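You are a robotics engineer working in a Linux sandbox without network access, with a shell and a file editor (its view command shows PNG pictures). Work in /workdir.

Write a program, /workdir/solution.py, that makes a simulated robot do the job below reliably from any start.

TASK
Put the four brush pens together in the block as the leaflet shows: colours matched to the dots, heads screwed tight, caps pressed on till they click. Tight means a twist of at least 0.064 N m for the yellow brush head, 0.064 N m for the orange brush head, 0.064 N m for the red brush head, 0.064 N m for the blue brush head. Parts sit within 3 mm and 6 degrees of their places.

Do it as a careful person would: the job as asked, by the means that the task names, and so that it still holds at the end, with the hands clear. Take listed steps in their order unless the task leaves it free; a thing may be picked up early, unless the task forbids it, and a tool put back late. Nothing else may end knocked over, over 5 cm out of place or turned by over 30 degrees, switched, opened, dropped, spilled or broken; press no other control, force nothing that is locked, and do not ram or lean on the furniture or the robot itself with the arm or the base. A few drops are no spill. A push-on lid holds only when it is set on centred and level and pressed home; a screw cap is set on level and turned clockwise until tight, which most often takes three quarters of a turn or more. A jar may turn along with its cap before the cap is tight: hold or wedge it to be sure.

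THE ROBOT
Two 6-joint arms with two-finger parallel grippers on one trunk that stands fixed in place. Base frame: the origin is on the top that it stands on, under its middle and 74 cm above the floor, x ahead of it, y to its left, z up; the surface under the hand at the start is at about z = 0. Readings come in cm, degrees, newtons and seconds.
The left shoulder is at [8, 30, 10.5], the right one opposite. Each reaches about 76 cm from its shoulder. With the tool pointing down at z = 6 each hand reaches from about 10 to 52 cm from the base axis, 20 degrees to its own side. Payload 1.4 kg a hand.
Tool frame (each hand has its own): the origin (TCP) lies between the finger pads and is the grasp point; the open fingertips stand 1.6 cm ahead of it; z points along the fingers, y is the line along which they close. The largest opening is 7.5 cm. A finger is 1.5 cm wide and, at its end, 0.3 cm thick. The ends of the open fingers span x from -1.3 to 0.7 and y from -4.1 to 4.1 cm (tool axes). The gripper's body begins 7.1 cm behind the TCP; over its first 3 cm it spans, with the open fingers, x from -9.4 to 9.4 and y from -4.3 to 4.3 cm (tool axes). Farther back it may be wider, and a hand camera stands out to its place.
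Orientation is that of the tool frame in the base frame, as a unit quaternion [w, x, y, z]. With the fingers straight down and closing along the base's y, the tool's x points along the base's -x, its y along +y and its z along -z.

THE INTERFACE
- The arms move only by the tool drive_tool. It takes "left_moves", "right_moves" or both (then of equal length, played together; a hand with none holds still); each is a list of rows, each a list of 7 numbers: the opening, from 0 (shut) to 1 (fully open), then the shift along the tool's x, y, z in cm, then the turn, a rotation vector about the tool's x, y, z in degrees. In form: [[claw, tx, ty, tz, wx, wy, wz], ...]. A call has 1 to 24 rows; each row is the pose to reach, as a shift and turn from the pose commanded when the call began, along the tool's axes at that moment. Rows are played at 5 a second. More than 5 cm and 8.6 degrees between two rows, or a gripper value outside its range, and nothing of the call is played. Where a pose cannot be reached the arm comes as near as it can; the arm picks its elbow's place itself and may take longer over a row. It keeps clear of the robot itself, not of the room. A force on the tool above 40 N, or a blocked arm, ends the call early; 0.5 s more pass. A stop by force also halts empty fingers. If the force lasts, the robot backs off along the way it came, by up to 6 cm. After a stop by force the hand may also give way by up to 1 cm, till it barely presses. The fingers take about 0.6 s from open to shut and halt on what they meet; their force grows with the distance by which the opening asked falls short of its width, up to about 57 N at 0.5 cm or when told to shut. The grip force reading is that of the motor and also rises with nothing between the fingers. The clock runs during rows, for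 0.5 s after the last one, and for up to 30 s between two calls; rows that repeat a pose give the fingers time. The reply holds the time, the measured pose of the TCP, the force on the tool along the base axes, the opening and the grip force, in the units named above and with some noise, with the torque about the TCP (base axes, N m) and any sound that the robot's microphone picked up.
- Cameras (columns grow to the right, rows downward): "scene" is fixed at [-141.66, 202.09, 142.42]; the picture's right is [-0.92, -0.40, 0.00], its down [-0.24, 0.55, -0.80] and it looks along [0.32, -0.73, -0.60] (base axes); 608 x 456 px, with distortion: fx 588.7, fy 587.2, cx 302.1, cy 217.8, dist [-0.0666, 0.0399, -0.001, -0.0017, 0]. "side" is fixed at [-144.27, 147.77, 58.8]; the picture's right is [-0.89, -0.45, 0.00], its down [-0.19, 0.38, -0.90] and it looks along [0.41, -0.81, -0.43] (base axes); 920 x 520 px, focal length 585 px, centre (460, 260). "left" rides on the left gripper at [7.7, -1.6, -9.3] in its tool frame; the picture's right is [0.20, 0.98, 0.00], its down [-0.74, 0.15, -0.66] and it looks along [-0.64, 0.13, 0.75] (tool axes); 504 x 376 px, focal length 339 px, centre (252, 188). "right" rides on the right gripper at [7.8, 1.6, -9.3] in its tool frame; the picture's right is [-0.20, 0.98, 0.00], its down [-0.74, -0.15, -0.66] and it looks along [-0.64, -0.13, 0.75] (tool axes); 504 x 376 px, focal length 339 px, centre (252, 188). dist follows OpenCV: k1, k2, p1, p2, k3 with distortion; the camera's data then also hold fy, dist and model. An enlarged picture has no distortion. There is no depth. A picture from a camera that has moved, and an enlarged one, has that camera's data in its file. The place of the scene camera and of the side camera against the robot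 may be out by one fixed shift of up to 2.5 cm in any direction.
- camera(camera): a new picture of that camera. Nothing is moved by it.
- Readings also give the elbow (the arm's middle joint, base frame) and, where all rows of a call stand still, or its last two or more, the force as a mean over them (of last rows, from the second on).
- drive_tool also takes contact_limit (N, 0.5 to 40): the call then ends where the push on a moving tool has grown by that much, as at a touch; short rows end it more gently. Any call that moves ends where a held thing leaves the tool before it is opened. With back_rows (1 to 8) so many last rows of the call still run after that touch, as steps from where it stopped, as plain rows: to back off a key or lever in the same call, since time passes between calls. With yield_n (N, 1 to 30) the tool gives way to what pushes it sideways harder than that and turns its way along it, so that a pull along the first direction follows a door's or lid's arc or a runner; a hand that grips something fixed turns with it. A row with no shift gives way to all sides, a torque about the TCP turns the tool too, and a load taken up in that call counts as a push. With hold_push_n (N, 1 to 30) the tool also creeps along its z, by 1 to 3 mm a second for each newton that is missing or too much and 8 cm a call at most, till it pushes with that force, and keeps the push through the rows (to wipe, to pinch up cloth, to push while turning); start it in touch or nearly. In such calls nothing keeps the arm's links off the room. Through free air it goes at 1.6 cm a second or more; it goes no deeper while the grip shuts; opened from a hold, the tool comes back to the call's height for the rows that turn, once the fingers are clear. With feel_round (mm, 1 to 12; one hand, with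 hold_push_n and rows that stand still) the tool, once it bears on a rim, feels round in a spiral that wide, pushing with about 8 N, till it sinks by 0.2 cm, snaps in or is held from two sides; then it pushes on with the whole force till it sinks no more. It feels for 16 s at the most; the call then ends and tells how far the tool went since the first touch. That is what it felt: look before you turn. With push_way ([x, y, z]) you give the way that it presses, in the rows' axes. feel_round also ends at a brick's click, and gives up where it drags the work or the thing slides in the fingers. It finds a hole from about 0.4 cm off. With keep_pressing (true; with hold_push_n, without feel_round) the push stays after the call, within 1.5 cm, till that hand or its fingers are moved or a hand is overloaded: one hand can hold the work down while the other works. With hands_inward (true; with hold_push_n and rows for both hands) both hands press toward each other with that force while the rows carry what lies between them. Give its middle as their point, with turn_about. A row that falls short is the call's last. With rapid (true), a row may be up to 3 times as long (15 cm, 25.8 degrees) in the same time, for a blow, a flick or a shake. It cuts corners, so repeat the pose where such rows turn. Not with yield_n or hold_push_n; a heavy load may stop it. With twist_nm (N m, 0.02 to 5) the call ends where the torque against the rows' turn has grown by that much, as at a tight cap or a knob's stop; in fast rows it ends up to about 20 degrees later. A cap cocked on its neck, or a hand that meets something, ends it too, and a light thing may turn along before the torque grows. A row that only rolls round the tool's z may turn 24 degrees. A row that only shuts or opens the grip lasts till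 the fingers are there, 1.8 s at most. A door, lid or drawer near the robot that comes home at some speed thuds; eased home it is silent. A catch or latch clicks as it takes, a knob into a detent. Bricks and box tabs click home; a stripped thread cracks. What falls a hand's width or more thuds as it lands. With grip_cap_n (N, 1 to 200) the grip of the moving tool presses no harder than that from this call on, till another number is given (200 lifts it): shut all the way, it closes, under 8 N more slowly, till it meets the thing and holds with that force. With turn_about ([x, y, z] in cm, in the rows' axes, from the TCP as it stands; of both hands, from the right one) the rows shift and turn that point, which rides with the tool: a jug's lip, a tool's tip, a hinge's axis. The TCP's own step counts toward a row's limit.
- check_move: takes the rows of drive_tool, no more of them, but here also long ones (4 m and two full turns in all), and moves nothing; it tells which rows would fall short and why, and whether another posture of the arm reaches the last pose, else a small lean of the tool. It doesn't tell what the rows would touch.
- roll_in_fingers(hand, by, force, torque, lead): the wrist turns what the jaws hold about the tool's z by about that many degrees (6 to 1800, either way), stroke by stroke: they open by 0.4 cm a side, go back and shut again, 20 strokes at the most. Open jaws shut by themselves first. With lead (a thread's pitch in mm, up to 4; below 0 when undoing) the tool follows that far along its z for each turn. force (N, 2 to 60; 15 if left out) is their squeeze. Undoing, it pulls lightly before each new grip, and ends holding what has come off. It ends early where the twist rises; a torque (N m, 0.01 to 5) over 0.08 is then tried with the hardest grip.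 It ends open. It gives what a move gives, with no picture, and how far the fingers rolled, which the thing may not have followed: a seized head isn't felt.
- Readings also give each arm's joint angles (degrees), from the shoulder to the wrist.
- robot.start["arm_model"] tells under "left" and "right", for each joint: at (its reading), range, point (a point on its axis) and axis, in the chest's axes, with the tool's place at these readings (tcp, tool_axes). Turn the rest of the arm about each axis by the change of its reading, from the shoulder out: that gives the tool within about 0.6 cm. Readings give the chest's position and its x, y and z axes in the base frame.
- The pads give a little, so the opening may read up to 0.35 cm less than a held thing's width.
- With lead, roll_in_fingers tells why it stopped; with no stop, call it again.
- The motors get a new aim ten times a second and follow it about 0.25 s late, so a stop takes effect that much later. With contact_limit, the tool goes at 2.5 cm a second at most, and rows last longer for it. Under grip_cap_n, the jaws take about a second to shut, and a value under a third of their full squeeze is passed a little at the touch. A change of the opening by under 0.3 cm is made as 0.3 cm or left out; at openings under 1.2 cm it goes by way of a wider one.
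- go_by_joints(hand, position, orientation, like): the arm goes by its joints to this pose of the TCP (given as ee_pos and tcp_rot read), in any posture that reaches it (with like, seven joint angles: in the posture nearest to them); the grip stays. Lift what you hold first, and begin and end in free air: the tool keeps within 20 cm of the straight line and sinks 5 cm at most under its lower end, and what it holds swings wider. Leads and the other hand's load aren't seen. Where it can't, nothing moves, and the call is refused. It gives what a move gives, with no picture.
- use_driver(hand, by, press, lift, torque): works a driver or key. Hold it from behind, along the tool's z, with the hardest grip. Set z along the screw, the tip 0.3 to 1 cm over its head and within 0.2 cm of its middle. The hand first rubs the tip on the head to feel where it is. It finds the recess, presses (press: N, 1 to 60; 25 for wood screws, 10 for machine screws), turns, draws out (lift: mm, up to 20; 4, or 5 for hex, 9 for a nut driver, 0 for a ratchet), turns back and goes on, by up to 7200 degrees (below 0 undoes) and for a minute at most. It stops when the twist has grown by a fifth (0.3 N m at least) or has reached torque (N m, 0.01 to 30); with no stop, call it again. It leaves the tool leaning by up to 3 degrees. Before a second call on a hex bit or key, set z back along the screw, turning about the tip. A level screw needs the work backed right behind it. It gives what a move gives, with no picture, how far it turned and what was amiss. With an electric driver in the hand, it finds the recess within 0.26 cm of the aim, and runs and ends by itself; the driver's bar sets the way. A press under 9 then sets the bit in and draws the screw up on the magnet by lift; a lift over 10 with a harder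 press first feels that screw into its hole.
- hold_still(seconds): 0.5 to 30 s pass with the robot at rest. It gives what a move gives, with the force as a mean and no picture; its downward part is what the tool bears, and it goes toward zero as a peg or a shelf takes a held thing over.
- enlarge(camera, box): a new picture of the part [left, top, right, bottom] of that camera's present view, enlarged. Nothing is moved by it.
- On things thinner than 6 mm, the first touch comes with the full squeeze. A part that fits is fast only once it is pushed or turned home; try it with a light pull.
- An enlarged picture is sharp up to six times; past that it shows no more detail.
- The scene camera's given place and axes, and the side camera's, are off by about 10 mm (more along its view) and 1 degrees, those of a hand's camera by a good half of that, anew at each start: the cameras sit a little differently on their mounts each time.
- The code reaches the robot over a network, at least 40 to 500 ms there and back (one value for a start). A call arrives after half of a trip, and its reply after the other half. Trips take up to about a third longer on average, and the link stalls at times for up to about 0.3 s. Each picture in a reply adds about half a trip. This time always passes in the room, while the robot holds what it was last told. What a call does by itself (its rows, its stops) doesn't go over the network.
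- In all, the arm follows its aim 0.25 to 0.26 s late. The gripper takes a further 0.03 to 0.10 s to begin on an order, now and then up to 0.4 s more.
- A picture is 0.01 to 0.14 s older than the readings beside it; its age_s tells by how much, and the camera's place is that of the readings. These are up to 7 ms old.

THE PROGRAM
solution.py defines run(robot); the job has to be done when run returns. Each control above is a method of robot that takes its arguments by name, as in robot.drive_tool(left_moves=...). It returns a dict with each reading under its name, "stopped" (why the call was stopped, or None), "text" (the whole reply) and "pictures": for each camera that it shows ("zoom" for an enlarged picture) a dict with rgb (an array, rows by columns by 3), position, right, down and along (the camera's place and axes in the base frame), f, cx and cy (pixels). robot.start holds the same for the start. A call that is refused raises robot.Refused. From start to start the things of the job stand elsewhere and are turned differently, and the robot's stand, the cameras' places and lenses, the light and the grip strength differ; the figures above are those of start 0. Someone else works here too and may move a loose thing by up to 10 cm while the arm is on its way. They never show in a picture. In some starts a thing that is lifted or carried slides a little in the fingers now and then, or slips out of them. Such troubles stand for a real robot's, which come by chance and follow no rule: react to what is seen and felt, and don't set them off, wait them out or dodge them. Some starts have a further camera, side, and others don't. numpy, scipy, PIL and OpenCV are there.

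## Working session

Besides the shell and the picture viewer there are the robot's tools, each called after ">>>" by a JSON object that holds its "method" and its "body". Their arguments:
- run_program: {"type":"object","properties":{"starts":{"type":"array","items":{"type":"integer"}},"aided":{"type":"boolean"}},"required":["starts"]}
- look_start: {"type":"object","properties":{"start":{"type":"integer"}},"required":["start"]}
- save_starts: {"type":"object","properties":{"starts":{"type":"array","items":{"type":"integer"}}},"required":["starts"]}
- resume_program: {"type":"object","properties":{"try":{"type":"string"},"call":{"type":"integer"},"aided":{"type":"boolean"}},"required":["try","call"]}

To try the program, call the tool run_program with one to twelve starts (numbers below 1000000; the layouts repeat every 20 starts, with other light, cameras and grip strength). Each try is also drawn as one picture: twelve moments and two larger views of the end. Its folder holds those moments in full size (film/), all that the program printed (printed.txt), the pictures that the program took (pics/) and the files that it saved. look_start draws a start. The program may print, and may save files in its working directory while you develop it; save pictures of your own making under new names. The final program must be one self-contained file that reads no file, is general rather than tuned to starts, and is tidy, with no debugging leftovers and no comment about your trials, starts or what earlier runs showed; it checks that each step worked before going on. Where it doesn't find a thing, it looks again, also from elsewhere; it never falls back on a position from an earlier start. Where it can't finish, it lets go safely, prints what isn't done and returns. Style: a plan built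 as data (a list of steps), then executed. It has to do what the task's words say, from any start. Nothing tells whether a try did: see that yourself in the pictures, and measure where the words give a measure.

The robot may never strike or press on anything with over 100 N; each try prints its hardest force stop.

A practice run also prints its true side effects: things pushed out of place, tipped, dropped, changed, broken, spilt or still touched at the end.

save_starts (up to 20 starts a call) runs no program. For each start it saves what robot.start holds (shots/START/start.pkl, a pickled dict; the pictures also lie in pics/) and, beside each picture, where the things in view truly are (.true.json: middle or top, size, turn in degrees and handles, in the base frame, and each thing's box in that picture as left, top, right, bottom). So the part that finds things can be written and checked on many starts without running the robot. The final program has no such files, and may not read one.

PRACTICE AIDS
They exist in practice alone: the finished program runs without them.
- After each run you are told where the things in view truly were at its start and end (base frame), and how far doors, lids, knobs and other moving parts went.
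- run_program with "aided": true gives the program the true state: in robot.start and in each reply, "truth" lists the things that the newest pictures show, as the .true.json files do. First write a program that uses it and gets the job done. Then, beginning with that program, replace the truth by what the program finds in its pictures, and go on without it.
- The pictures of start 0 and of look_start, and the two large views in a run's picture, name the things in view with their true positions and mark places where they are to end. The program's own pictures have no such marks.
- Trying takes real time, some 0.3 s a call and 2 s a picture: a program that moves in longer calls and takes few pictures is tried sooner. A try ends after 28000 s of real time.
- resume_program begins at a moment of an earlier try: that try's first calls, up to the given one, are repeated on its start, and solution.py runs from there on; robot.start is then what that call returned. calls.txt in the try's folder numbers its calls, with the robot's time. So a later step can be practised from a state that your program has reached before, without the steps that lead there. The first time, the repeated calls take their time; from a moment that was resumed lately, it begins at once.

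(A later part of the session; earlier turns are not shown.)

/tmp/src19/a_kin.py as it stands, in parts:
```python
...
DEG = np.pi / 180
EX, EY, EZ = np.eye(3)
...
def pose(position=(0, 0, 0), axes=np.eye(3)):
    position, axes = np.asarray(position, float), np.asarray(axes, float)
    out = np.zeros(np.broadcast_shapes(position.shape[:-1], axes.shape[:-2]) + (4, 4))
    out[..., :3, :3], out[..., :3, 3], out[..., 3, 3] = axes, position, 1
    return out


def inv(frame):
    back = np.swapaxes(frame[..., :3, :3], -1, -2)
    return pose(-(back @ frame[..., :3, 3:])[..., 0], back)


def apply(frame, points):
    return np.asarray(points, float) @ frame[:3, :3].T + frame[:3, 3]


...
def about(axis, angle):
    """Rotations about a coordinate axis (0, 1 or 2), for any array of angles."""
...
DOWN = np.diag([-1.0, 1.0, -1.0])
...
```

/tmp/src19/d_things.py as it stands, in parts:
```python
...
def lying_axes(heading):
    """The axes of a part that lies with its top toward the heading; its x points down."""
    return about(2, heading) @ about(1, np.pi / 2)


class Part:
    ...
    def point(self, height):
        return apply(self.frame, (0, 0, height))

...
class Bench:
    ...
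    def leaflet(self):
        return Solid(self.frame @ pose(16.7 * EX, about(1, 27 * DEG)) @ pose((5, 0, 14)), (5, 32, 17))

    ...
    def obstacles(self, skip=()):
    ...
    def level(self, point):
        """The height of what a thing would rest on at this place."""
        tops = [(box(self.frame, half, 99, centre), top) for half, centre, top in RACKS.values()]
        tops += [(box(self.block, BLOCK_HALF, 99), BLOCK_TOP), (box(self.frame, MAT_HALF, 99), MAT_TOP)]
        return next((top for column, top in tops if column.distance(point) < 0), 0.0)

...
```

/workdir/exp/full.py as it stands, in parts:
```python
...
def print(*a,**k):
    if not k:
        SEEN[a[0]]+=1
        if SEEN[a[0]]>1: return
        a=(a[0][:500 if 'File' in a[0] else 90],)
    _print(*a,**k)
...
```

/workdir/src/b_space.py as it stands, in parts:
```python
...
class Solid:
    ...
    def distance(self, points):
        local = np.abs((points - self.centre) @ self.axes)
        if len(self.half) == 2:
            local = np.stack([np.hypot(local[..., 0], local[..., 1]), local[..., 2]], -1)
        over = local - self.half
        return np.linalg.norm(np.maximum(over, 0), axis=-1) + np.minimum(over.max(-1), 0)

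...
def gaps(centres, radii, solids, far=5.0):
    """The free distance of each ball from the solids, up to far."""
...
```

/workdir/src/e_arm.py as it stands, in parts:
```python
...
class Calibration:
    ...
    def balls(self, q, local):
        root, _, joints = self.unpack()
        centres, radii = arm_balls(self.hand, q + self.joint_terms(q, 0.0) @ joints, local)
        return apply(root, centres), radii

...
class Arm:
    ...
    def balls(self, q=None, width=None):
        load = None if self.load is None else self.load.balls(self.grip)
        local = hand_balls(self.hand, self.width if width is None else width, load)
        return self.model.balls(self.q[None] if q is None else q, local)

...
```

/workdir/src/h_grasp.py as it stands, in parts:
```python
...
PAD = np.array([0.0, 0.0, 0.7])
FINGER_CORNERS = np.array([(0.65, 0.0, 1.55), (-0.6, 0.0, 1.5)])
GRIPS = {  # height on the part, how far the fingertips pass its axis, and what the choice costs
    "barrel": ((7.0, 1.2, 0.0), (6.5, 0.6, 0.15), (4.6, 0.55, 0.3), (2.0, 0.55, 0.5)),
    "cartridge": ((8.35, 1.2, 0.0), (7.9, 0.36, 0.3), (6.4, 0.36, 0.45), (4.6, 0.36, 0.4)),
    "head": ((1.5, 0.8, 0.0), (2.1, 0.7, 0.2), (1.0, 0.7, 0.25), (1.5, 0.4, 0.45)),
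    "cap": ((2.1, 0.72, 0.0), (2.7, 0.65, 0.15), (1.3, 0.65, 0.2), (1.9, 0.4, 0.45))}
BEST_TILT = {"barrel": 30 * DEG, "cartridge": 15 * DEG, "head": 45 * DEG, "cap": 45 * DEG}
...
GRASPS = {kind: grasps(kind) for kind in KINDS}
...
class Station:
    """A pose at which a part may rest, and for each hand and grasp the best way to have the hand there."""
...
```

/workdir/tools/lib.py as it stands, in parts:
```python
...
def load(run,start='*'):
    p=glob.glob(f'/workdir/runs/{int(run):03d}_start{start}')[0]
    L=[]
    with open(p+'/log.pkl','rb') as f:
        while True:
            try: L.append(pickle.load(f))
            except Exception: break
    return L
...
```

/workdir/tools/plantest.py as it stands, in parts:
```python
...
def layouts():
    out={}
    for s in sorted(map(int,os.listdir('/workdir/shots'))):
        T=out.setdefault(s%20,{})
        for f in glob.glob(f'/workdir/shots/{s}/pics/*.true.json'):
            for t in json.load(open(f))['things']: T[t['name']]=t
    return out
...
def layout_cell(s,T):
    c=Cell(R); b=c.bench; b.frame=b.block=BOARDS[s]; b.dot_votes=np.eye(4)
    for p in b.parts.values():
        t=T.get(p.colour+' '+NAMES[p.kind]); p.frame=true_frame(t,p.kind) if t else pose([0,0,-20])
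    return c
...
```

```bash
cd /workdir && ls runs/022_start217/pics | grep png | sort -n | sed -n 20,75p | tr '\n' ' '; python3 - <<'E'
import glob,os
from PIL import Image, ImageDraw
W,H=378,282
fs=sorted([f for f in glob.glob('runs/022_start217/pics/*.png')],key=lambda f:int(os.path.basename(f).split('_')[0]))[30:55]
out=Image.new('RGB',(W*5,H*5))
for i,f in enumerate(fs):
    im=Image.open(f).convert('RGB').resize((W,H))
    ImageDraw.Draw(im).text((4,4),os.path.basename(f),fill=(255,0,255))
    out.paste(im,((i%5)*W,(i//5)*H))
out.save('/tmp/m.png')
E
```

```text
049_right.png 051_right.png 054_right.png 056_right.png 060_right.png 063_left.png 077_left.png 078_right.png 086_left.png 087_right.png 101_left.png 102_right.png 105_left.png 119_left.png 121_left.png 123_left.png 124_zoom.png 127_left.png 128_zoom.png 130_left.png 131_zoom.png 134_left.png 135_zoom.png 137_left.png 138_zoom.png 140_left.png 141_zoom.png 144_left.png 145_zoom.png 147_left.png 148_zoom.png 151_left.png 152_zoom.png 154_left.png 155_zoom.png 158_left.png 161_right.png 162_zoom.png 167_left.png 168_zoom.png 170_left.png 171_zoom.png 174_left.png 175_zoom.png 177_left.png 178_zoom.png 181_left.png 182_zoom.png 184_left.png 185_zoom.png 188_left.png 190_zoom.png 192_left.png 193_zoom.png 195_left.png 196_zoom.png 
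```

View /tmp/m.png

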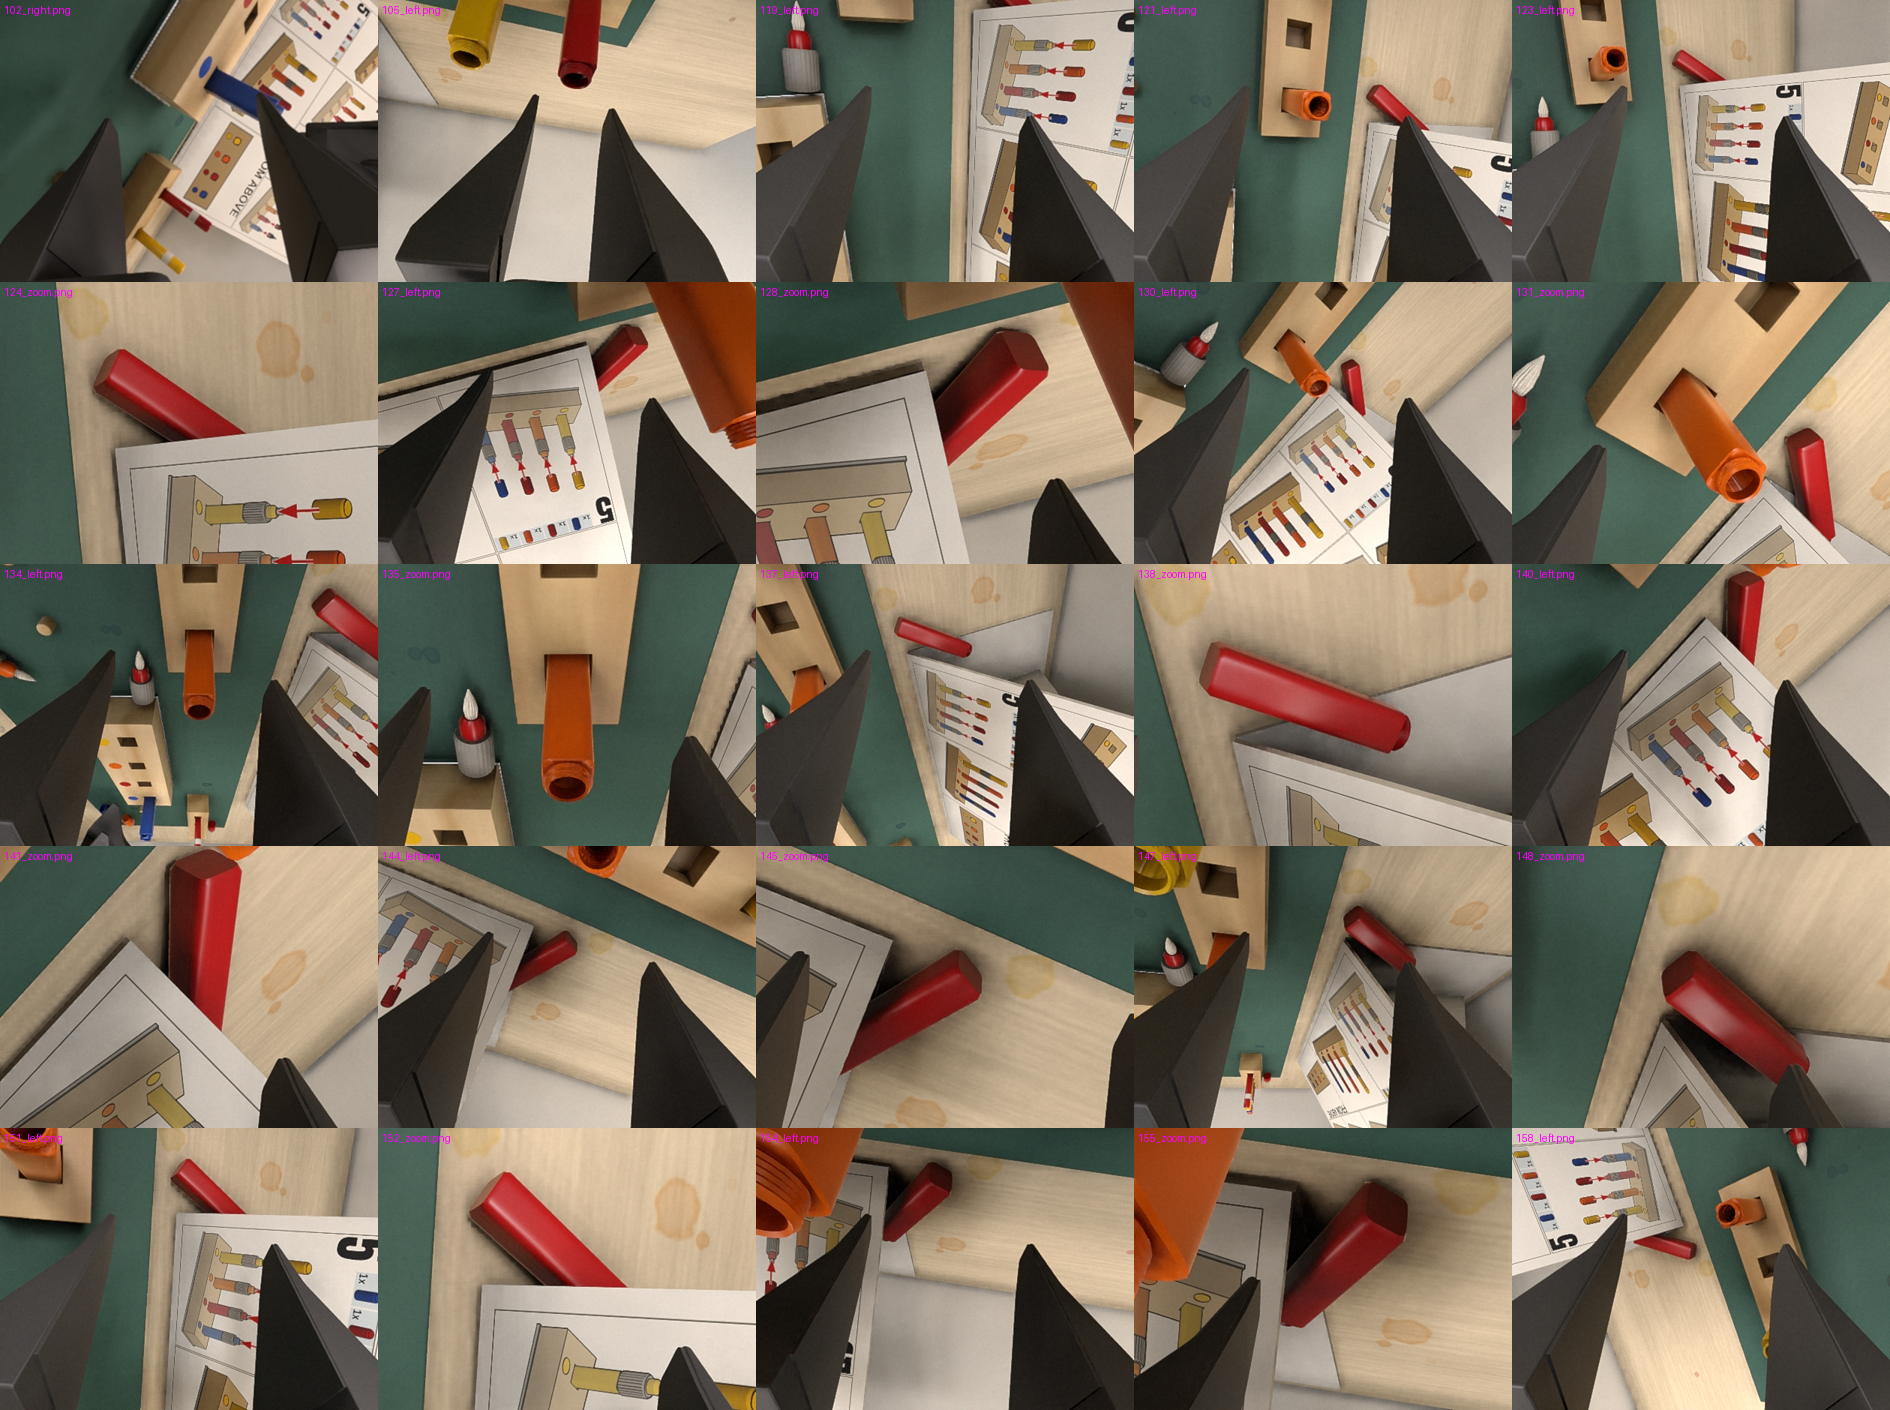

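```bash
cd /workdir && sed -n 85,215p src/d_things.py; cat src/f_find.py; sed -n 1,95p src/i_measure.py; cat tools/plantest.py | head -30
```

```text
         + [Piece(ring(0.79, BLOCK_TOP, dot), "paint", EZ) for dot in DOTS])


def lying_axes(heading):
    """The axes of a part that lies with its top toward the heading; its x points down."""
    return about(2, heading) @ about(1, np.pi / 2)


class Part:
    def __init__(self, kind, colour):
        self.kind, self.colour, self.name = kind, colour, f"{colour} {kind}"
        self.length, self.radius, self.pieces = LENGTH[kind], RADIUS[kind], part_pieces(kind, colour)
        self.frame = self.last_seen = None
        self.held = self.mounted = False
        self.result = None  # in words, once it is fastened
        self.sureness = 0.0  # that its ends are not mistaken for each other
        self.troubles = 0

    def lose(self):
        self.last_seen = self.last_seen if self.frame is None else self.middle
        self.frame, self.held, self.mounted, self.sureness = None, False, False, 0.0

    def point(self, height):
        return apply(self.frame, (0, 0, height))

    @property
    def middle(self):
        return self.point(self.length / 2)

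    @property
    def upright(self):
        return abs(self.frame[2, 2]) > 0.8

    @property
    def end_for_end(self):
        return pose(self.length * EZ, about(1, np.pi))

    def solids(self):
        frame, r = self.frame, self.radius
        if self.kind == "head":
            return [Solid(frame @ pose((0, 0, 1.4)), (r, 1.4)), Solid(frame @ pose((0, 0, 4.3)), (0.6, 1.5))]
        half = (r, r, self.length / 2) if self.kind == "barrel" else (r, self.length / 2)
        return [Solid(frame @ pose((0, 0, self.length / 2)), half)]

    def balls(self, frame):
        heights = np.linspace(0.6 * self.radius, self.length - 0.6 * self.radius, int(self.length) + 1)
        return np.column_stack([apply(frame, heights[:, None] * EZ), np.full(len(heights), 1.2 * self.radius)])

    def spread(self, frame, shift, turn):
        """Ways for a fit to move it: shifts along the base's axes and turns about its own."""
        out = np.zeros((6, 6))
        out[:3, :3] = np.diag(np.broadcast_to(shift, 3))
        out[3:, 3:] = frame[:3, :3] * np.broadcast_to(turn, 3) * DEG
        return out if self.kind == "barrel" else out[:, :5]


class Bench:
    """All that is known of the work place."""

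    def __init__(self):
        self.frame = self.block = None
        self.parts = {(kind, colour): Part(kind, colour) for kind in KINDS for colour in COLOURS}
        self.dot_votes = np.zeros((len(COLOURS), len(DOTS)))

    def resting(self, skip=()):
        return [p for p in self.parts.values() if p.frame is not None and not p.held and p not in skip]

    def loose(self):
        return [p for p in self.resting() if not p.mounted]

    def missing(self):
        return [p for p in self.parts.values() if p.frame is None]

    @property
    def leaflet(self):
        return Solid(self.frame @ pose(16.7 * EX, about(1, 27 * DEG)) @ pose((5, 0, 14)), (5, 32, 17))

    def ground(self):
        return [TABLE] + ([] if self.frame is None else [box(self.frame, MAT_HALF, MAT_TOP)])

    def obstacles(self, skip=()):
        if self.frame is None:
            return ROBOT + UNEXPLORED
        out = ROBOT + [self.leaflet, box(self.block, np.add(BLOCK_HALF, 0.1), BLOCK_TOP)]
        out += [Solid(self.frame @ pose(centre), half) for centre, half in WALLS]
        out += [Solid(self.frame @ pose((*peg, 0)), (PEG_RADIUS, PEG_TOP)) for peg in PEGS]
        for kind, (half, centre, top) in RACKS.items():
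            out.append(box(self.frame, half, 10.6 if kind in self.unseen_kinds() else top, centre))
        return out + [solid for part in self.resting(skip) for solid in part.solids()]

    def bodies(self, skip=()):
        return [(FURNITURE, self.frame), (BLOCK, self.block)] + [(p.pieces, p.frame) for p in self.resting(skip)]

    def unseen_kinds(self):
        return sorted({part.kind for part in self.missing() if part.last_seen is None})

    def unseen_slots(self):
        """Stand-ins for what may still stand unseen in the racks."""
        feet = [part.point(0) for part in self.resting()]
        frames = [(kind, self.frame @ pose(slot)) for kind in self.unseen_kinds() for slot in SLOTS.get(kind, ())]
        return [(self.parts[kind, COLOURS[0]].pieces, frame) for kind, frame in frames
                if all(np.linalg.norm(foot - frame[:3, 3]) > 1 for foot in feet)]

    def inside_mat(self, point):
        """How far a point is inside the mat's edge, seen from above."""
        return (MAT_HALF - np.abs(apply(inv(self.frame), point)[..., :2])).min(-1)

    def level(self, point):
        """The height of what a thing would rest on at this place."""
        tops = [(box(self.frame, half, 99, centre), top) for half, centre, top in RACKS.values()]
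        tops += [(box(self.block, BLOCK_HALF, 99), BLOCK_TOP), (box(self.frame, MAT_HALF, 99), MAT_TOP)]
        return next((top for column, top in tops if column.distance(point) < 0), 0.0)

    def in_rack(self, part):
        return part.frame is not None and any(
            np.linalg.norm(apply(self.frame, slot) - part.point(0)) < 0.5 for slot in SLOTS.get(part.kind, ()))

    def pen(self, part):
        """The parts that a part's pen has before it."""
        return [self.parts[kind, part.colour] for kind in KINDS[:KINDS.index(part.kind)]]

    def seat(self, part):
        """The pose that a part has in the finished pen."""
        barrel, foot = self.parts["barrel", part.colour], self.block @ pose((*self.hole(part.colour), HOLE_FLOOR))
        return (barrel.frame if barrel.mounted and part is not barrel else foot) @ pose(SEAT[part.kind] * EZ)

    def off_seat(self, part):
        """How far a part's foot is from its seat, sideways and upward, and how much it leans."""
        off = inv(self.seat(part)) @ part.frame
        return np.linalg.norm(off[:2, 3]), off[2, 3], np.arccos(np.clip(off[2, 2], -1, 1))



# ------------------------------------------------------------ finding things

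PAINTED_AT = {"barrel": 4.3, "cartridge": 3.4, "head": 3.3, "cap": 1.85}


def blobs(shot, colour):
    """The pixels of each patch of a colour, largest first."""
    mask = cv2.morphologyEx((shot.maps[..., COLOURS.index(colour)] > 0.5).astype(np.uint8), cv2.MORPH_OPEN,
                            np.ones((3, 3), np.uint8))
    _, labels, stats, _ = cv2.connectedComponentsWithStats(mask)
    order = [i for i in np.argsort(-stats[:, cv2.CC_STAT_AREA]) if i and stats[i, cv2.CC_STAT_AREA] >= 25]
    return [np.argwhere(labels == i)[:, ::-1].astype(float) for i in order[:24]]


def block_guesses(shot):
    """Poses of the block that would make pairs of colour patches its dots, likeliest first."""
    spots = []
    for blob in (blob for colour in COLOURS for blob in blobs(shot, colour)):
        points = shot.on_level(blob, BLOCK_TOP)
        if 0.25 < points[:, :2].std(0).min() and points[:, :2].std(0).max() < 0.6:
            spots.append(points.mean(0))
    dots, guesses = np.column_stack([DOTS, np.full(len(DOTS), BLOCK_TOP)]), []
    for (a, b), (i, j) in itertools.product(itertools.permutations(spots, 2), ((0, 3), (0, 2), (1, 3))):
        if a[1] - b[1] > abs(a[0] - b[0]) and abs(np.linalg.norm(a - b) / (dots[i, 1] - dots[j, 1]) - 1) < 0.17:
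            axes = about(2, np.arctan2(b[0] - a[0], a[1] - b[1]))
            frame = pose((a + b) / 2 - axes @ (dots[i] + dots[j]) / 2, axes)
            misses = np.linalg.norm(apply(frame, dots)[:, None] - spots, axis=2).min(1)
            if (misses < 1.8).sum() >= 3:
                guesses.append((np.minimum(misses, 3).sum(), frame))
    return [frame for _, frame in sorted(guesses, key=lambda guess: guess[0])[:4]]


def find_block(shot):
    """The block's pose, level on the table, from a picture whose own pose may be rough; or None."""
    spread = np.r_[[0.8] * 3, [3.5 * DEG] * 3]
    fits = [Fit([shot], BLOCK, guess, spread, apply(shot.camera, 12 * EZ)) for guess in block_guesses(shot)]
    fits = [fit for fit in fits if fit.match > 0.6 and fit.count > 120]
    if not fits:
        return None
    frame = max(fits, key=lambda fit: fit.count).frame
    return pose(apply(frame, BLOCK_TOP * EZ) * (1, 1, 0), about(2, np.arctan2(-frame[0, 1], frame[1, 1])))


def fit_bench(shot, bench, doubt, pivot, with_block=True):
    """Where the bench seems to be in a picture whose pose is in some doubt."""
    others = [(part.pieces, part.frame) for part in bench.parts.values() if part.frame is not None]
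    if not with_block:
        return Fit([shot], FURNITURE, bench.frame, doubt, pivot, others + [(BLOCK, bench.block)])
    block = [piece.moved(inv(bench.frame) @ bench.block) for piece in BLOCK]
    return Fit([shot], FURNITURE + block, bench.frame, doubt, pivot, others)


def follow_block(shot, bench, doubt, pivot, support):
    """Moves the block, with what stands in it, if a picture gives that more than some support. True if it did."""
    def fit(guess):
        level = seeming @ pose(guess[:3, 3] * (1, 1, 0), guess[:3, :3])
        parts = [(part.pieces, (level @ inv(bench.block) if part.mounted else seeming) @ part.frame)
                 for part in bench.parts.values() if part.frame is not None]
        return Fit([shot], BLOCK, level, np.diag((0.6, 0.6, 0, 0, 0, 4 * DEG))[:, (0, 1, 5)],
                   others=parts + [(FURNITURE, seeming @ bench.frame)])

    rest = fit_bench(shot, bench, doubt, pivot, with_block=False)
    seeming = rest.frame @ inv(bench.frame)
    best = max(map(fit, [bench.block] + block_guesses(shot)), key=lambda each: each.support)
    block = inv(seeming) @ best.frame
    note("block?", rest.match, rest.count, best.match, best.count, (rest.support + best.support) / (support + 1), as_six(inv(bench.block) @ block))
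    if best.match < 0.83 or best.count < 100 or rest.support + best.support < support:
        return False
    for part in (part for part in bench.resting() if part.mounted):
        part.frame = block @ inv(bench.block) @ part.frame
    bench.block = block
    return True


def in_sight(shot, points, bodies, margin=8):
    return shot.shows(shot.project(points), margin) & (
        first_hit(shot.camera[:3, 3], points, bodies + shot.covers)[0] > 0.99)


def read_dots(shot, bench):
    dots = apply(bench.block, np.column_stack([DOTS, np.full(len(DOTS), BLOCK_TOP)]))
    suits = shot.suits(shot.project(dots), np.arange(len(COLOURS))[:, None])
    bench.dot_votes += suits * in_sight(shot, dots, bench.bodies())


def resting_point(shot, bench, pixel, height):
    """The point seen at a pixel that lies a height over what is under it."""
    levels = sorted({BLOCK_TOP, MAT_TOP, 0.0} | {top for _, _, top in RACKS.values()}, reverse=True)
    points = [shot.on_level(pixel, level + height) for level in levels]
    return [point for level, point in zip(levels, points) if bench.level(point) == level] or points[-2:-1]


def part_guesses(shot, bench, part, blob):
    """Poses in which a part could show this patch of its colour, with how far each may be off and its odds."""
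    centre, painted, eye = blob.mean(0), PAINTED_AT[part.kind], shot.camera[:3, 3]

    def on_axis(frame):
        axis = apply(frame, np.linspace(1, part.length, 12)[:, None] * EZ)
        return np.linalg.norm(np.cross(axis - eye, unit(shot.rays(centre))), axis=1).min() < 1.2

    def promise(frame):
        line = Outline(shot, part.pieces, frame)
        return shot.bounds(line.pixels + line.normals / 2, 2.5 * line.normals, line.material).sum() / (len(line) + 10)

    for frame in filter(on_axis, [bench.frame @ pose(slot) for slot in SLOTS.get(part.kind, ())]):
        yield frame, part.spread(frame, (0.1, 0.1, 0.02), 0.6), 1.0
    if np.isfinite(first_hit(eye, shot.on_level(centre[None], 0.0), bench.unseen_slots())[0][0]):
        return
    if part.last_seen is not None and all(lower.mounted for lower in bench.pen(part)):
        heights = np.arange(0, ENTERED[part.kind], 1.0)
        for frame in filter(on_axis, bench.seat(part) @ pose(heights[:, None] * EZ)):
            yield frame, part.spread(frame, (0.08, 0.08, 0.4), 1.0), 1.1
    for point in resting_point(shot, bench, centre, painted):
        standing = pose(point - painted * EZ)
        yield standing, part.spread(standing, (0.3, 0.3, 0.05), (1, 1, 25)), 0.95
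    for point in resting_point(shot, bench, centre, part.radius):
        lying = max(pose(point, lying_axes(np.arange(0, 360, 15) * DEG)) @ pose(-painted * EZ), key=promise)
        yield lying, part.spread(lying, (0.1 * part.length, 0.1 * part.length, 0.05), (10, 5, 2)), 0.95
        if part.last_seen is not None:
            yield lying, part.spread(lying, 1.0, (15, 25, 20)), 0.8


def recognise(shot, bench):
    """Gives a pose to each part that the picture shows where none was known to be."""
    eye = shot.camera[:3, 3]
    dots = shot.project(apply(bench.block, np.column_stack([DOTS, np.full(len(DOTS), BLOCK_TOP)])))
    for colour, blob in [(colour, blob) for colour in COLOURS for blob in blobs(shot, colour)]:
        spot, ends = shot.on_level(blob.mean(0)[None], 2.0), shot.on_level(blob[::1 + len(blob) // 60], 0.0)
        bodies, paint = bench.bodies(), COLOURS.index(colour)
        if (np.linalg.norm(spot - eye) > 48 or bench.leaflet.blocks(eye, spot, -1.5)[0]
                or np.linalg.norm(dots - blob.mean(0), axis=1).min() < 8
                or (first_hit(eye, ends, bodies)[1] == paint).mean() > 0.4):
            continue
        found = []
        for part in (part for part in bench.missing() + bench.loose() * (len(blob) > 100) if part.colour == colour):
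            for guess, spread, odds in part_guesses(shot, bench, part, blob):
                fit = Fit([shot], part.pieces, guess, spread, apply(guess, PAINTED_AT[part.kind] * EZ),
                          bench.bodies([part]), 3.0)
                covered = (first_hit(eye, ends, [(part.pieces, fit.frame)])[1] == paint).mean()
                if (fit.seen > 0.4 or odds > 1) and fit.count > 20:
                    found.append((fit.match * covered * odds - 0.17 * (part.frame is not None), part, fit))
        score, part, fit = max(found, key=lambda entry: entry[0], default=(0, None, None))
        if score > 0.54:
            note("recognised", part, score, part.frame is not None, apply(fit.frame, part.length / 2 * EZ))
            part.frame, part.sureness = fit.frame, 0.0
            part.last_seen = part.middle


# ------------------------------------------------------------ measuring parts

SURE = 4.0


def fit_part(cell, shots, part, shift, turn, frame=None):
    frame = part.frame if frame is None else frame
    others = cell.bench.bodies([part]) + [(arm.load.pieces, arm.load.frame) for arm in cell.arms.values()
                                          if arm.load not in (None, part)]
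    middle = apply(frame, part.length / 2 * EZ)
    return Fit(shots, part.pieces, frame, part.spread(frame, shift, turn), middle, others, 3.0)


def roughness(cell, shot, part, frame):
    """How uneven the end looks that should have the bore: a bore does, a flat end does not. None if it is hidden."""
    frame = frame @ part.end_for_end if part.kind == "barrel" else frame
    face = apply(frame, lathe((0.2, 0), (0.4, 0), (0.55, 0)))
    seen = in_sight(shot, face, cell.bench.bodies([part]), 3)
    if -frame[:3, 2] @ unit(shot.camera[:3, 3] - frame[:3, 3]) < 0.4 or not seen.all():
        return None
    light = ndimage.map_coordinates(cv2.GaussianBlur(shot.rgb.max(2), (0, 0), 1.2), shot.project(face).T[::-1], order=1)
    low, high = np.percentile(light, (8, 92))
    return (high - low) / (high + 0.1)


def closer_if_unsure(cell, shots, part):
    """Enlarged pictures of a cap or barrel whose ends are still to be told apart."""
    unsure = part.kind in ("cap", "barrel") and part.sureness < SURE
    return [cell.enlarge(shot, part.middle, part.length + 3.0) for shot in shots if unsure]


def is_reversed(cell, shots, part):
    """Weighs what the pictures say on which end of a part is which. True if they were mistaken."""
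    for sign, frame in ((1, part.frame), (-1, part.frame @ part.end_for_end)):
        for shot in shots:
            fit = fit_part(cell, [shot], part, 0.06, 1.5, frame)
            rough = roughness(cell, shot, part, fit.frame)
            note("ends", part, sign, fit.quality, fit.count, rough)
            part.sureness += sign * (fit.quality / 0.06 + (0 if rough is None else np.clip(rough / 0.08 - 1.75, -1, 1)))
    note("sureness", part.sureness)
    mistaken, part.sureness = part.sureness < 0, abs(part.sureness)
    return mistaken


def two_views(cell, part):
    """Near pictures of a loose part from two sides, each yielded while its camera is still in place."""
    axis, middle, sights = part.frame[:3, 2], part.middle, []
    ends = [part.point(t * part.length) + 0.5 * EZ for t in (0.15, 0.85)]
    end_on = part.kind in ("cap", "barrel") and part.sureness < SURE

    def cost(q, sight):
        alike = sum(6 * np.maximum(sight @ earlier - 0.75, 0) / 0.25 for earlier in sights)
        return alike - 4 * end_on * len(sights) * np.minimum(np.abs(sight @ axis), 0.75)

    for elevation in ((55, 90), (25, 65)):
        for distance, targets in (((14, 22), ends), ((14, 34), [middle + 0.5 * EZ])):
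            shot = cell.look_at(cell.nearest_first(middle), middle, distance, elevation, cost=cost, skip=[part],
                                must_see=targets)
            if shot is not None:
                sights.append(unit(middle - shot.camera[:3, 3]))
                yield shot
                break


def inspect(cell, part):
    """Measures a loose part and what lies round it; looks for it if it is not where it was."""
    for _ in range(5):
        if part.frame is None:
            cell.search([part], part.last_seen)
        shots, near = [], []
        for shot in two_views(cell, part):
            shots.append(shot)
            near += closer_if_unsure(cell, [shot], part)
        for shift, turn in ((0.4, (8, 8, 15)), (1.2, 22.0)):
            fit = fit_part(cell, shots, part, shift, turn)
            note("inspect try", part, fit.match, fit.count)
            if fit.count > 30 and fit.match > 0.58 and all(still_there(cell, s, part, fit.frame) for s in shots):
                part.frame = fit.frame
                if is_reversed(cell, near, part) or (part.kind == "cartridge" and part.frame[2, 2] < -0.8):
                    part.frame = part.frame @ part.end_for_end
                note("inspect", part, fit.match, fit.count)
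                part.mounted = cell.bench.on_pen(part)
                return check_neighbours(cell, shots[0], part)
        part.lose()
        for shot in shots[::-1]:
            recognise(shot, cell.bench)
    raise Trouble(f"the {part.name} cannot be made out")


def still_there(cell, shot, part, frame=None):
    """False if the picture should show the part at its pose and does not."""
    fit = fit_part(cell, [shot], part, 0.08, 1.5, frame)
    return fit.seen < 0.25 or fit.match > 0.42
exec(open('/workdir/tools/lib.py').read())
import time
def layouts():
    out={}
    for s in sorted(map(int,os.listdir('/workdir/shots'))):
        T=out.setdefault(s%20,{})
        for f in glob.glob(f'/workdir/shots/{s}/pics/*.true.json'):
            for t in json.load(open(f))['things']: T[t['name']]=t
    return out
class R: start=pickle.load(open('/workdir/shots/0/start.pkl','rb'))
def layout_cell(s,T):
    c=Cell(R); b=c.bench; b.frame=b.block=BOARDS[s]; b.dot_votes=np.eye(4)
    for p in b.parts.values():
        t=T.get(p.colour+' '+NAMES[p.kind]); p.frame=true_frame(t,p.kind) if t else pose([0,0,-20])
    return c
def plan_view(c,p,txt,half=9,n=250):
    g=np.linspace(half,-half,n); X=np.stack(np.meshgrid(g,g,indexing='ij')+(np.zeros((n,n)),),-1)+p.middle*(1,1,0); im=np.zeros((n,n,3),np.uint8)
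    for z,v in ((.5,40),(1.0,70),(1.9,110),(3.2,160),(4.6,200),(8,255)): im[gaps(X+z*EZ,0.,c.bench.obstacles([p])+c.bench.ground())<0]=v
    im[gaps(X+p.middle[2]*EZ,0.,p.solids())<0]=(0,0,255); cv2.putText(im,txt,(3,14),0,.5,(0,255,0)); return im
class Done(Exception): pass
def boom(*a,**k): raise Done()
NOTES=[]
def note(*a): NOTES.append(a)
if __name__=='__main__':
  ims=[]; Arm.set_opening=boom; Cell.approach=boom
  for s,T in sorted(layouts().items()):
    if sys.argv[1:] and str(s) not in sys.argv[1:]: continue
    c=layout_cell(s,T); b=c.bench; t0=time.time(); o=[]
    def plan(p,more=()):
        txt=''
```

```bash
cd /workdir/tools && nproc && cat > droptest.py <<'E'
from plantest import *
import plantest as P
from multiprocessing import Pool
T=layouts()
def make(kind,extra,most):
    poses,costs=[],[]
    for tilt,(height,bite,cost) in itertools.product(np.arange(-most,most+1,15)*DEG,GRIPS[kind]+extra):
        axes,across=about(1,-tilt)@DOWN,np.sign(tilt)*EX
        over=max(0,((FINGER_CORNERS-PAD)@axes.T@across).max()-bite)
        poses.append(pose(height*EZ-axes@PAD-over*across,axes)); costs.append(1-(1-cost)*(1-0.12*abs(tilt-BEST_TILT[kind])))
    return np.array(poses),np.array(costs)
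V={'barrel':[GRASPS['barrel'],make('barrel',((0.8,0.55,0.7),(7.5,0.55,0.6)),120),make('barrel',((0.8,0.55,0.7),(7.5,0.55,0.6)),150)],
   'cartridge':[GRASPS['cartridge'],make('cartridge',((8.6,0.36,0.6),),120),make('cartridge',((8.6,0.36,0.6),(0.7,0.36,0.7)),150)]}
def test(c,p):
    o=[]
    for g in V[p.kind]:
        P.GRASPS[p.kind]=g; o.append(Station(c,p,p.frame).best)
    return o
def one(i):
    rng=np.random.default_rng(i); s=i%20; c=layout_cell(s,T[s]); b=c.bench; kind=('barrel','cartridge')[i//20%2]; p=b.parts[kind,'red']
    while True:
        m=apply(b.frame,(rng.uniform(-4,24),rng.uniform(0,36)*(1 if kind=='barrel' else -1),0)); m[2]=b.level(m)+p.radius
        p.frame=pose(m,lying_axes(rng.uniform(0,6.3)))@pose(-p.length/2*EZ)
        if m[2]<2.5 and gaps(p.balls(p.frame)[:,:3],p.radius,b.obstacles([p])).min()>0: break
    return [kind=='barrel',*apply(inv(b.frame),m)[:2],*test(c,p)]
if __name__=='__main__':
    c=layout_cell(17,T[17]); p=c.bench.parts['barrel','red']; p.frame=pose((54.8,20.6,1.0),lying_axes(-34*DEG))@pose(-4.3*EZ)
    print(apply(inv(c.bench.frame),[p.point(0),p.point(8.6)]),c.bench.leaflet.distance(np.array([p.point(0),p.point(2)])),test(c,p))
    R=np.array(Pool(4).map(one,range(800))); np.save('/tmp/drop.npy',R)
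    for k in (1,0): print(k,(R[R[:,0]==k,3:]<=0).mean(0))
E
OMP_NUM_THREADS=1 python3 droptest.py; python3 - <<'E'
import json,glob
for s in (0,2,3,6,17,19):
    T={}
    for f in glob.glob(f'/workdir/shots/{s}/pics/*.true.json'):
        for t in json.load(open(f))['things']: T[t['name']]=t
    print(s,[(n,t.get('centre'),t['size'],t.get('yaw')) for n,t in T.items() if 'leaf' in n or 'instr' in n or 'pen board' in n or 'card' in n])
E
```

```text
2
[[16.73 21.63  1.  ]
 [23.99 17.02  1.  ]] [ 0.43 -1.08] [-0.7351848634527351, -0.7347882268785305, -0.7263886710572488]
1 [0.06 0.04 0.04]
0 [0.07 0.06 0.06]
0 []
2 []
3 []
6 []
17 []
19 []
```

```bash
cd /workdir && cmp solution.py final22.bak && echo same && wc solution.py && python -c "import ast;ast.parse(open('solution.py').read());print('ok')" && grep -n "open(\|np.load\|pickle\|truth\|imwrite\|\.save(" solution.py; ls runs | tail -14; ls runs/022_start200 runs/022_start200/film; ls runs/022_start200/pics | tail -8; cat runs/022_start200/printed.txt | tail -30
```

```text
same
  2356  14816 117851 solution.py
ok
021_start70
021_start74
022_start200
022_start201
022_start205
022_start207
022_start208
022_start209
022_start212
022_start213
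022_start215
022_start216
022_start217
022_start218
runs/022_start200:
calls.txt
film
film.png
pics
printed.txt
solution.py

runs/022_start200/film:
00_0s.png
01_58s.png
02_143s.png
03_224s.png
04_346s.png
05_535s.png
06_820s.png
07_1012s.png
08_1249s.png
09_1539s.png
10_2103s.png
11_2379s.png
968_left.json
968_left.png
971_left.json
971_left.png
985_left.json
985_left.png
986_right.json
986_right.png
Setback: the yellow cap is no longer where it was
Barrels: yellow home, orange home, red home, blue home
Cartridges: yellow home, orange home, red home, blue home
Heads: yellow tight at 0.18 N m, orange tight at 0.17 N m, red tight at 0.15 N m, blue tight at 0.17 N m
Caps: yellow clicked, orange clicked, red clicked, blue clicked
All four pens are put together.
```

View /workdir/runs/022_start200/film.png

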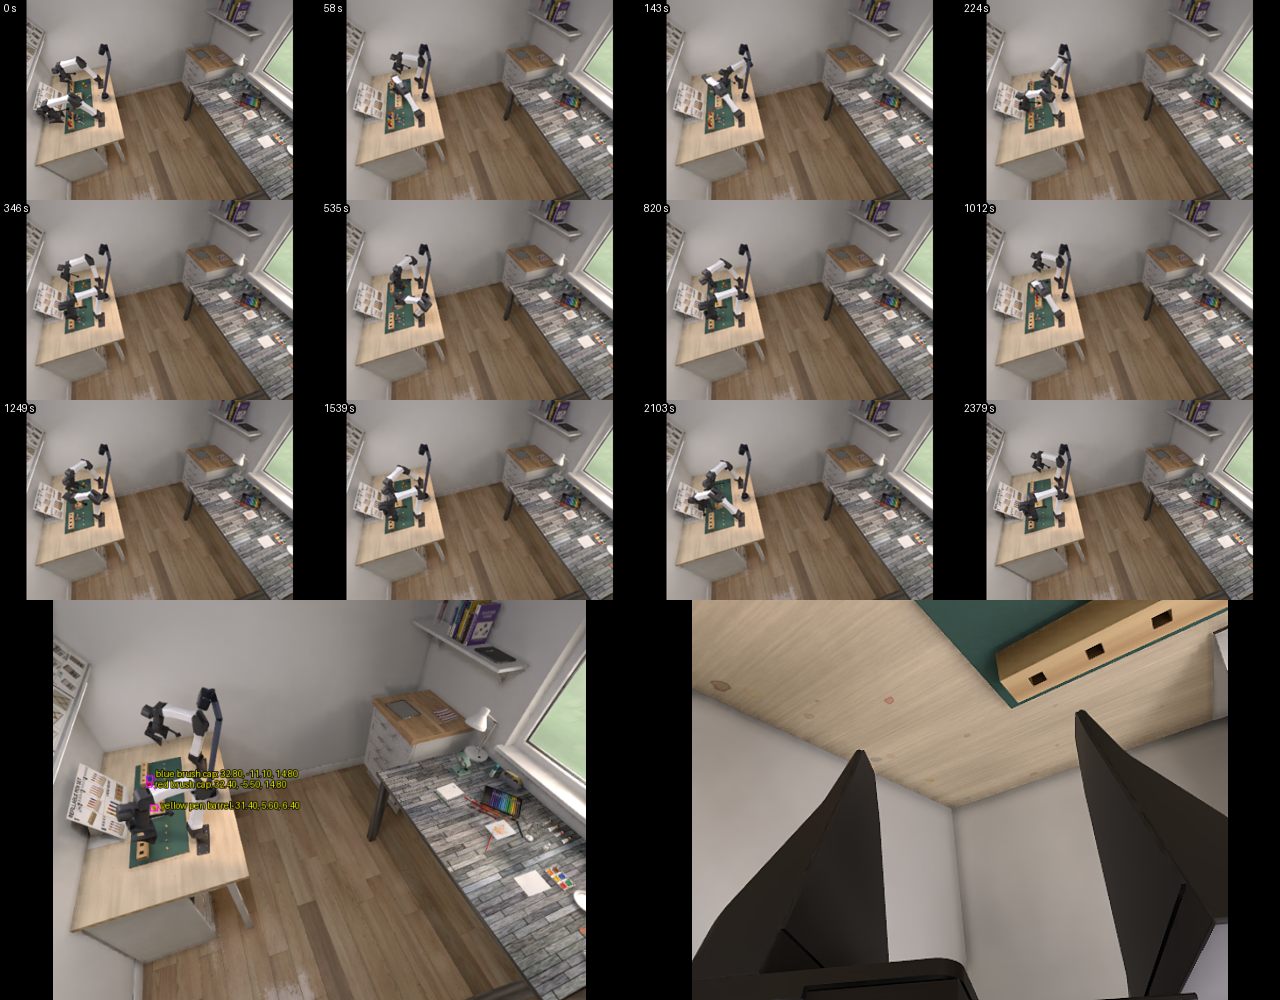

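```bash
cd /workdir && ls runs/022_start200/pics/*.png | sed 's/.*\///' | sort -n | tail -6; for s in 200 201 205 207 208 209 212 213 215 216 217 218; do echo "== $s"; cat runs/022_start$s/printed.txt; cmp runs/022_start$s/solution.py solution.py; done
```

```text
1392_zoom.png
1393_zoom.png
1412_right.png
1415_left.png
1416_zoom.png
1417_zoom.png
== 200
Setback: the yellow cap is no longer where it was
Barrels: yellow home, orange home, red home, blue home
Cartridges: yellow home, orange home, red home, blue home
Heads: yellow tight at 0.18 N m, orange tight at 0.17 N m, red tight at 0.15 N m, blue tight at 0.17 N m
Caps: yellow clicked, orange clicked, red clicked, blue clicked
All four pens are put together.
== 201
Barrels: yellow home, orange home, red home, blue home
Cartridges: yellow home, orange home, red home, blue home
Heads: yellow tight at 0.23 N m, orange tight at 0.19 N m, red tight at 0.22 N m, blue tight at 0.22 N m
Caps: yellow clicked, orange clicked, red clicked, blue clicked
All four pens are put together.
== 205
Barrels: yellow home, orange home, red home, blue home
Cartridges: yellow home, orange home, red home, blue home
Heads: yellow tight at 0.18 N m, orange tight at 0.20 N m, red tight at 0.23 N m, blue tight at 0.16 N m
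Caps: yellow clicked, orange clicked, red clicked, blue clicked
All four pens are put together.
== 207
Setback: no hand can take the red cap where it is
Barrels: yellow home, orange home, red home, blue home
Cartridges: yellow home, orange home, red home, blue home
Heads: yellow tight at 0.17 N m, orange tight at 0.16 N m, red tight at 0.17 N m, blue tight at 0.18 N m
Caps: yellow clicked, orange clicked, red clicked, blue clicked
All four pens are put together.
== 208
Setback: the right arm was stopped while it turned: stopped in row 14 (right hand): the held thing left the tool; the commanded pose is now the measured one
Barrels: yellow home, orange home, red home, blue home
Cartridges: yellow home, orange home, red home, blue home
Heads: yellow tight at 0.21 N m, orange tight at 0.16 N m, red tight at 0.19 N m, blue tight at 0.19 N m
Caps: yellow clicked, orange clicked, red clicked, blue clicked
All four pens are put together.
== 209
Barrels: yellow home, orange home, red home, blue home
Cartridges: yellow home, orange home, red home, blue home
Heads: yellow tight at 0.17 N m, orange tight at 0.19 N m, red tight at 0.18 N m, blue tight at 0.22 N m
Caps: yellow clicked, orange clicked, red clicked, blue clicked
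All four pens are put together.
== 212
Setback: the yellow head is not on its pen
Barrels: yellow home, orange home, red home, blue home
Cartridges: yellow home, orange home, red home, blue home
Heads: yellow tight at 0.13 N m, orange tight at 0.14 N m, red tight at 0.12 N m, blue tight at 0.15 N m
Caps: yellow clicked, orange clicked, red clicked, blue clicked
All four pens are put together.
== 213
Barrels: yellow home, orange home, red home, blue home
Cartridges: yellow home, orange home, red home, blue home
Heads: yellow tight at 0.17 N m, orange tight at 0.21 N m, red tight at 0.16 N m, blue tight at 0.18 N m
Caps: yellow clicked, orange clicked, red clicked, blue clicked
All four pens are put together.
== 215
Setback: the left arm was stopped while it turned: stopped in row 3 (left hand): the held thing left the tool; the commanded pose is now the measured one
Barrels: yellow home, orange home, red home, blue home
Cartridges: yellow home, orange home, red home, blue home
Heads: yellow tight at 0.23 N m, orange tight at 0.22 N m, red tight at 0.19 N m, blue tight at 0.21 N m
Caps: yellow clicked, orange clicked, red clicked, blue clicked
All four pens are put together.
== 216
Setback: the blue head is not on its pen
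Barrels: yellow home, orange home, red home, blue home
Cartridges: yellow home, orange home, red home, blue home
Heads: yellow tight at 0.22 N m, orange tight at 0.16 N m, red tight at 0.23 N m, blue tight at 0.18 N m
Caps: yellow clicked, orange clicked, red clicked, blue clicked
All four pens are put together.
== 217
Setback: the red barrel slipped out of the left hand
Setback: no hand can take the red barrel where it is
Setback: no hand can take the red barrel where it is
Setback: not found: red barrel
Setback: not found: red barrel
Setback: not found: red barrel
Setback: not found: red barrel
Setback: the orange barrel does not go in
Setback: not found: red barrel
Setback: not found: red barrel
Setback: not found: red barrel
Setback: not found: red barrel
Setback: not found: red barrel
Setback: not found: red barrel
Setback: not found: red barrel
Barrels: yellow home, orange home, red not done, blue home
Cartridges: yellow home, orange home, red not done, blue home
Heads: yellow tight at 0.14 N m, orange tight at 0.13 N m, red not done, blue tight at 0.14 N m
Caps: yellow clicked, orange clicked, red not done, blue clicked
Not done: red barrel, red cartridge, red head, red cap
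== 218
Barrels: yellow home, orange home, red home, blue home
Cartridges: yellow home, orange home, red home, blue home
Heads: yellow tight at 0.18 N m, orange tight at 0.19 N m, red tight at 0.18 N m, blue tight at 0.17 N m
Caps: yellow clicked, orange clicked, red clicked, blue clicked
All four pens are put together.
```

```bash
cd /workdir && python -c "
from PIL import Image
d='runs/022_start200/pics/'
ims=[Image.open(d+n).convert('RGB') for n in ['1412_right.png','1415_left.png','1416_zoom.png','1417_zoom.png']]
W=Image.new('RGB',(1300,1000))
for i,im in enumerate(ims):
    s=min(650/im.width,500/im.height); im=im.resize((int(im.width*s),int(im.height*s)))
    W.paste(im,((i%2)*650,(i//2)*500))
W.save('/tmp/end200.png')"
```

```text
(no output)
```

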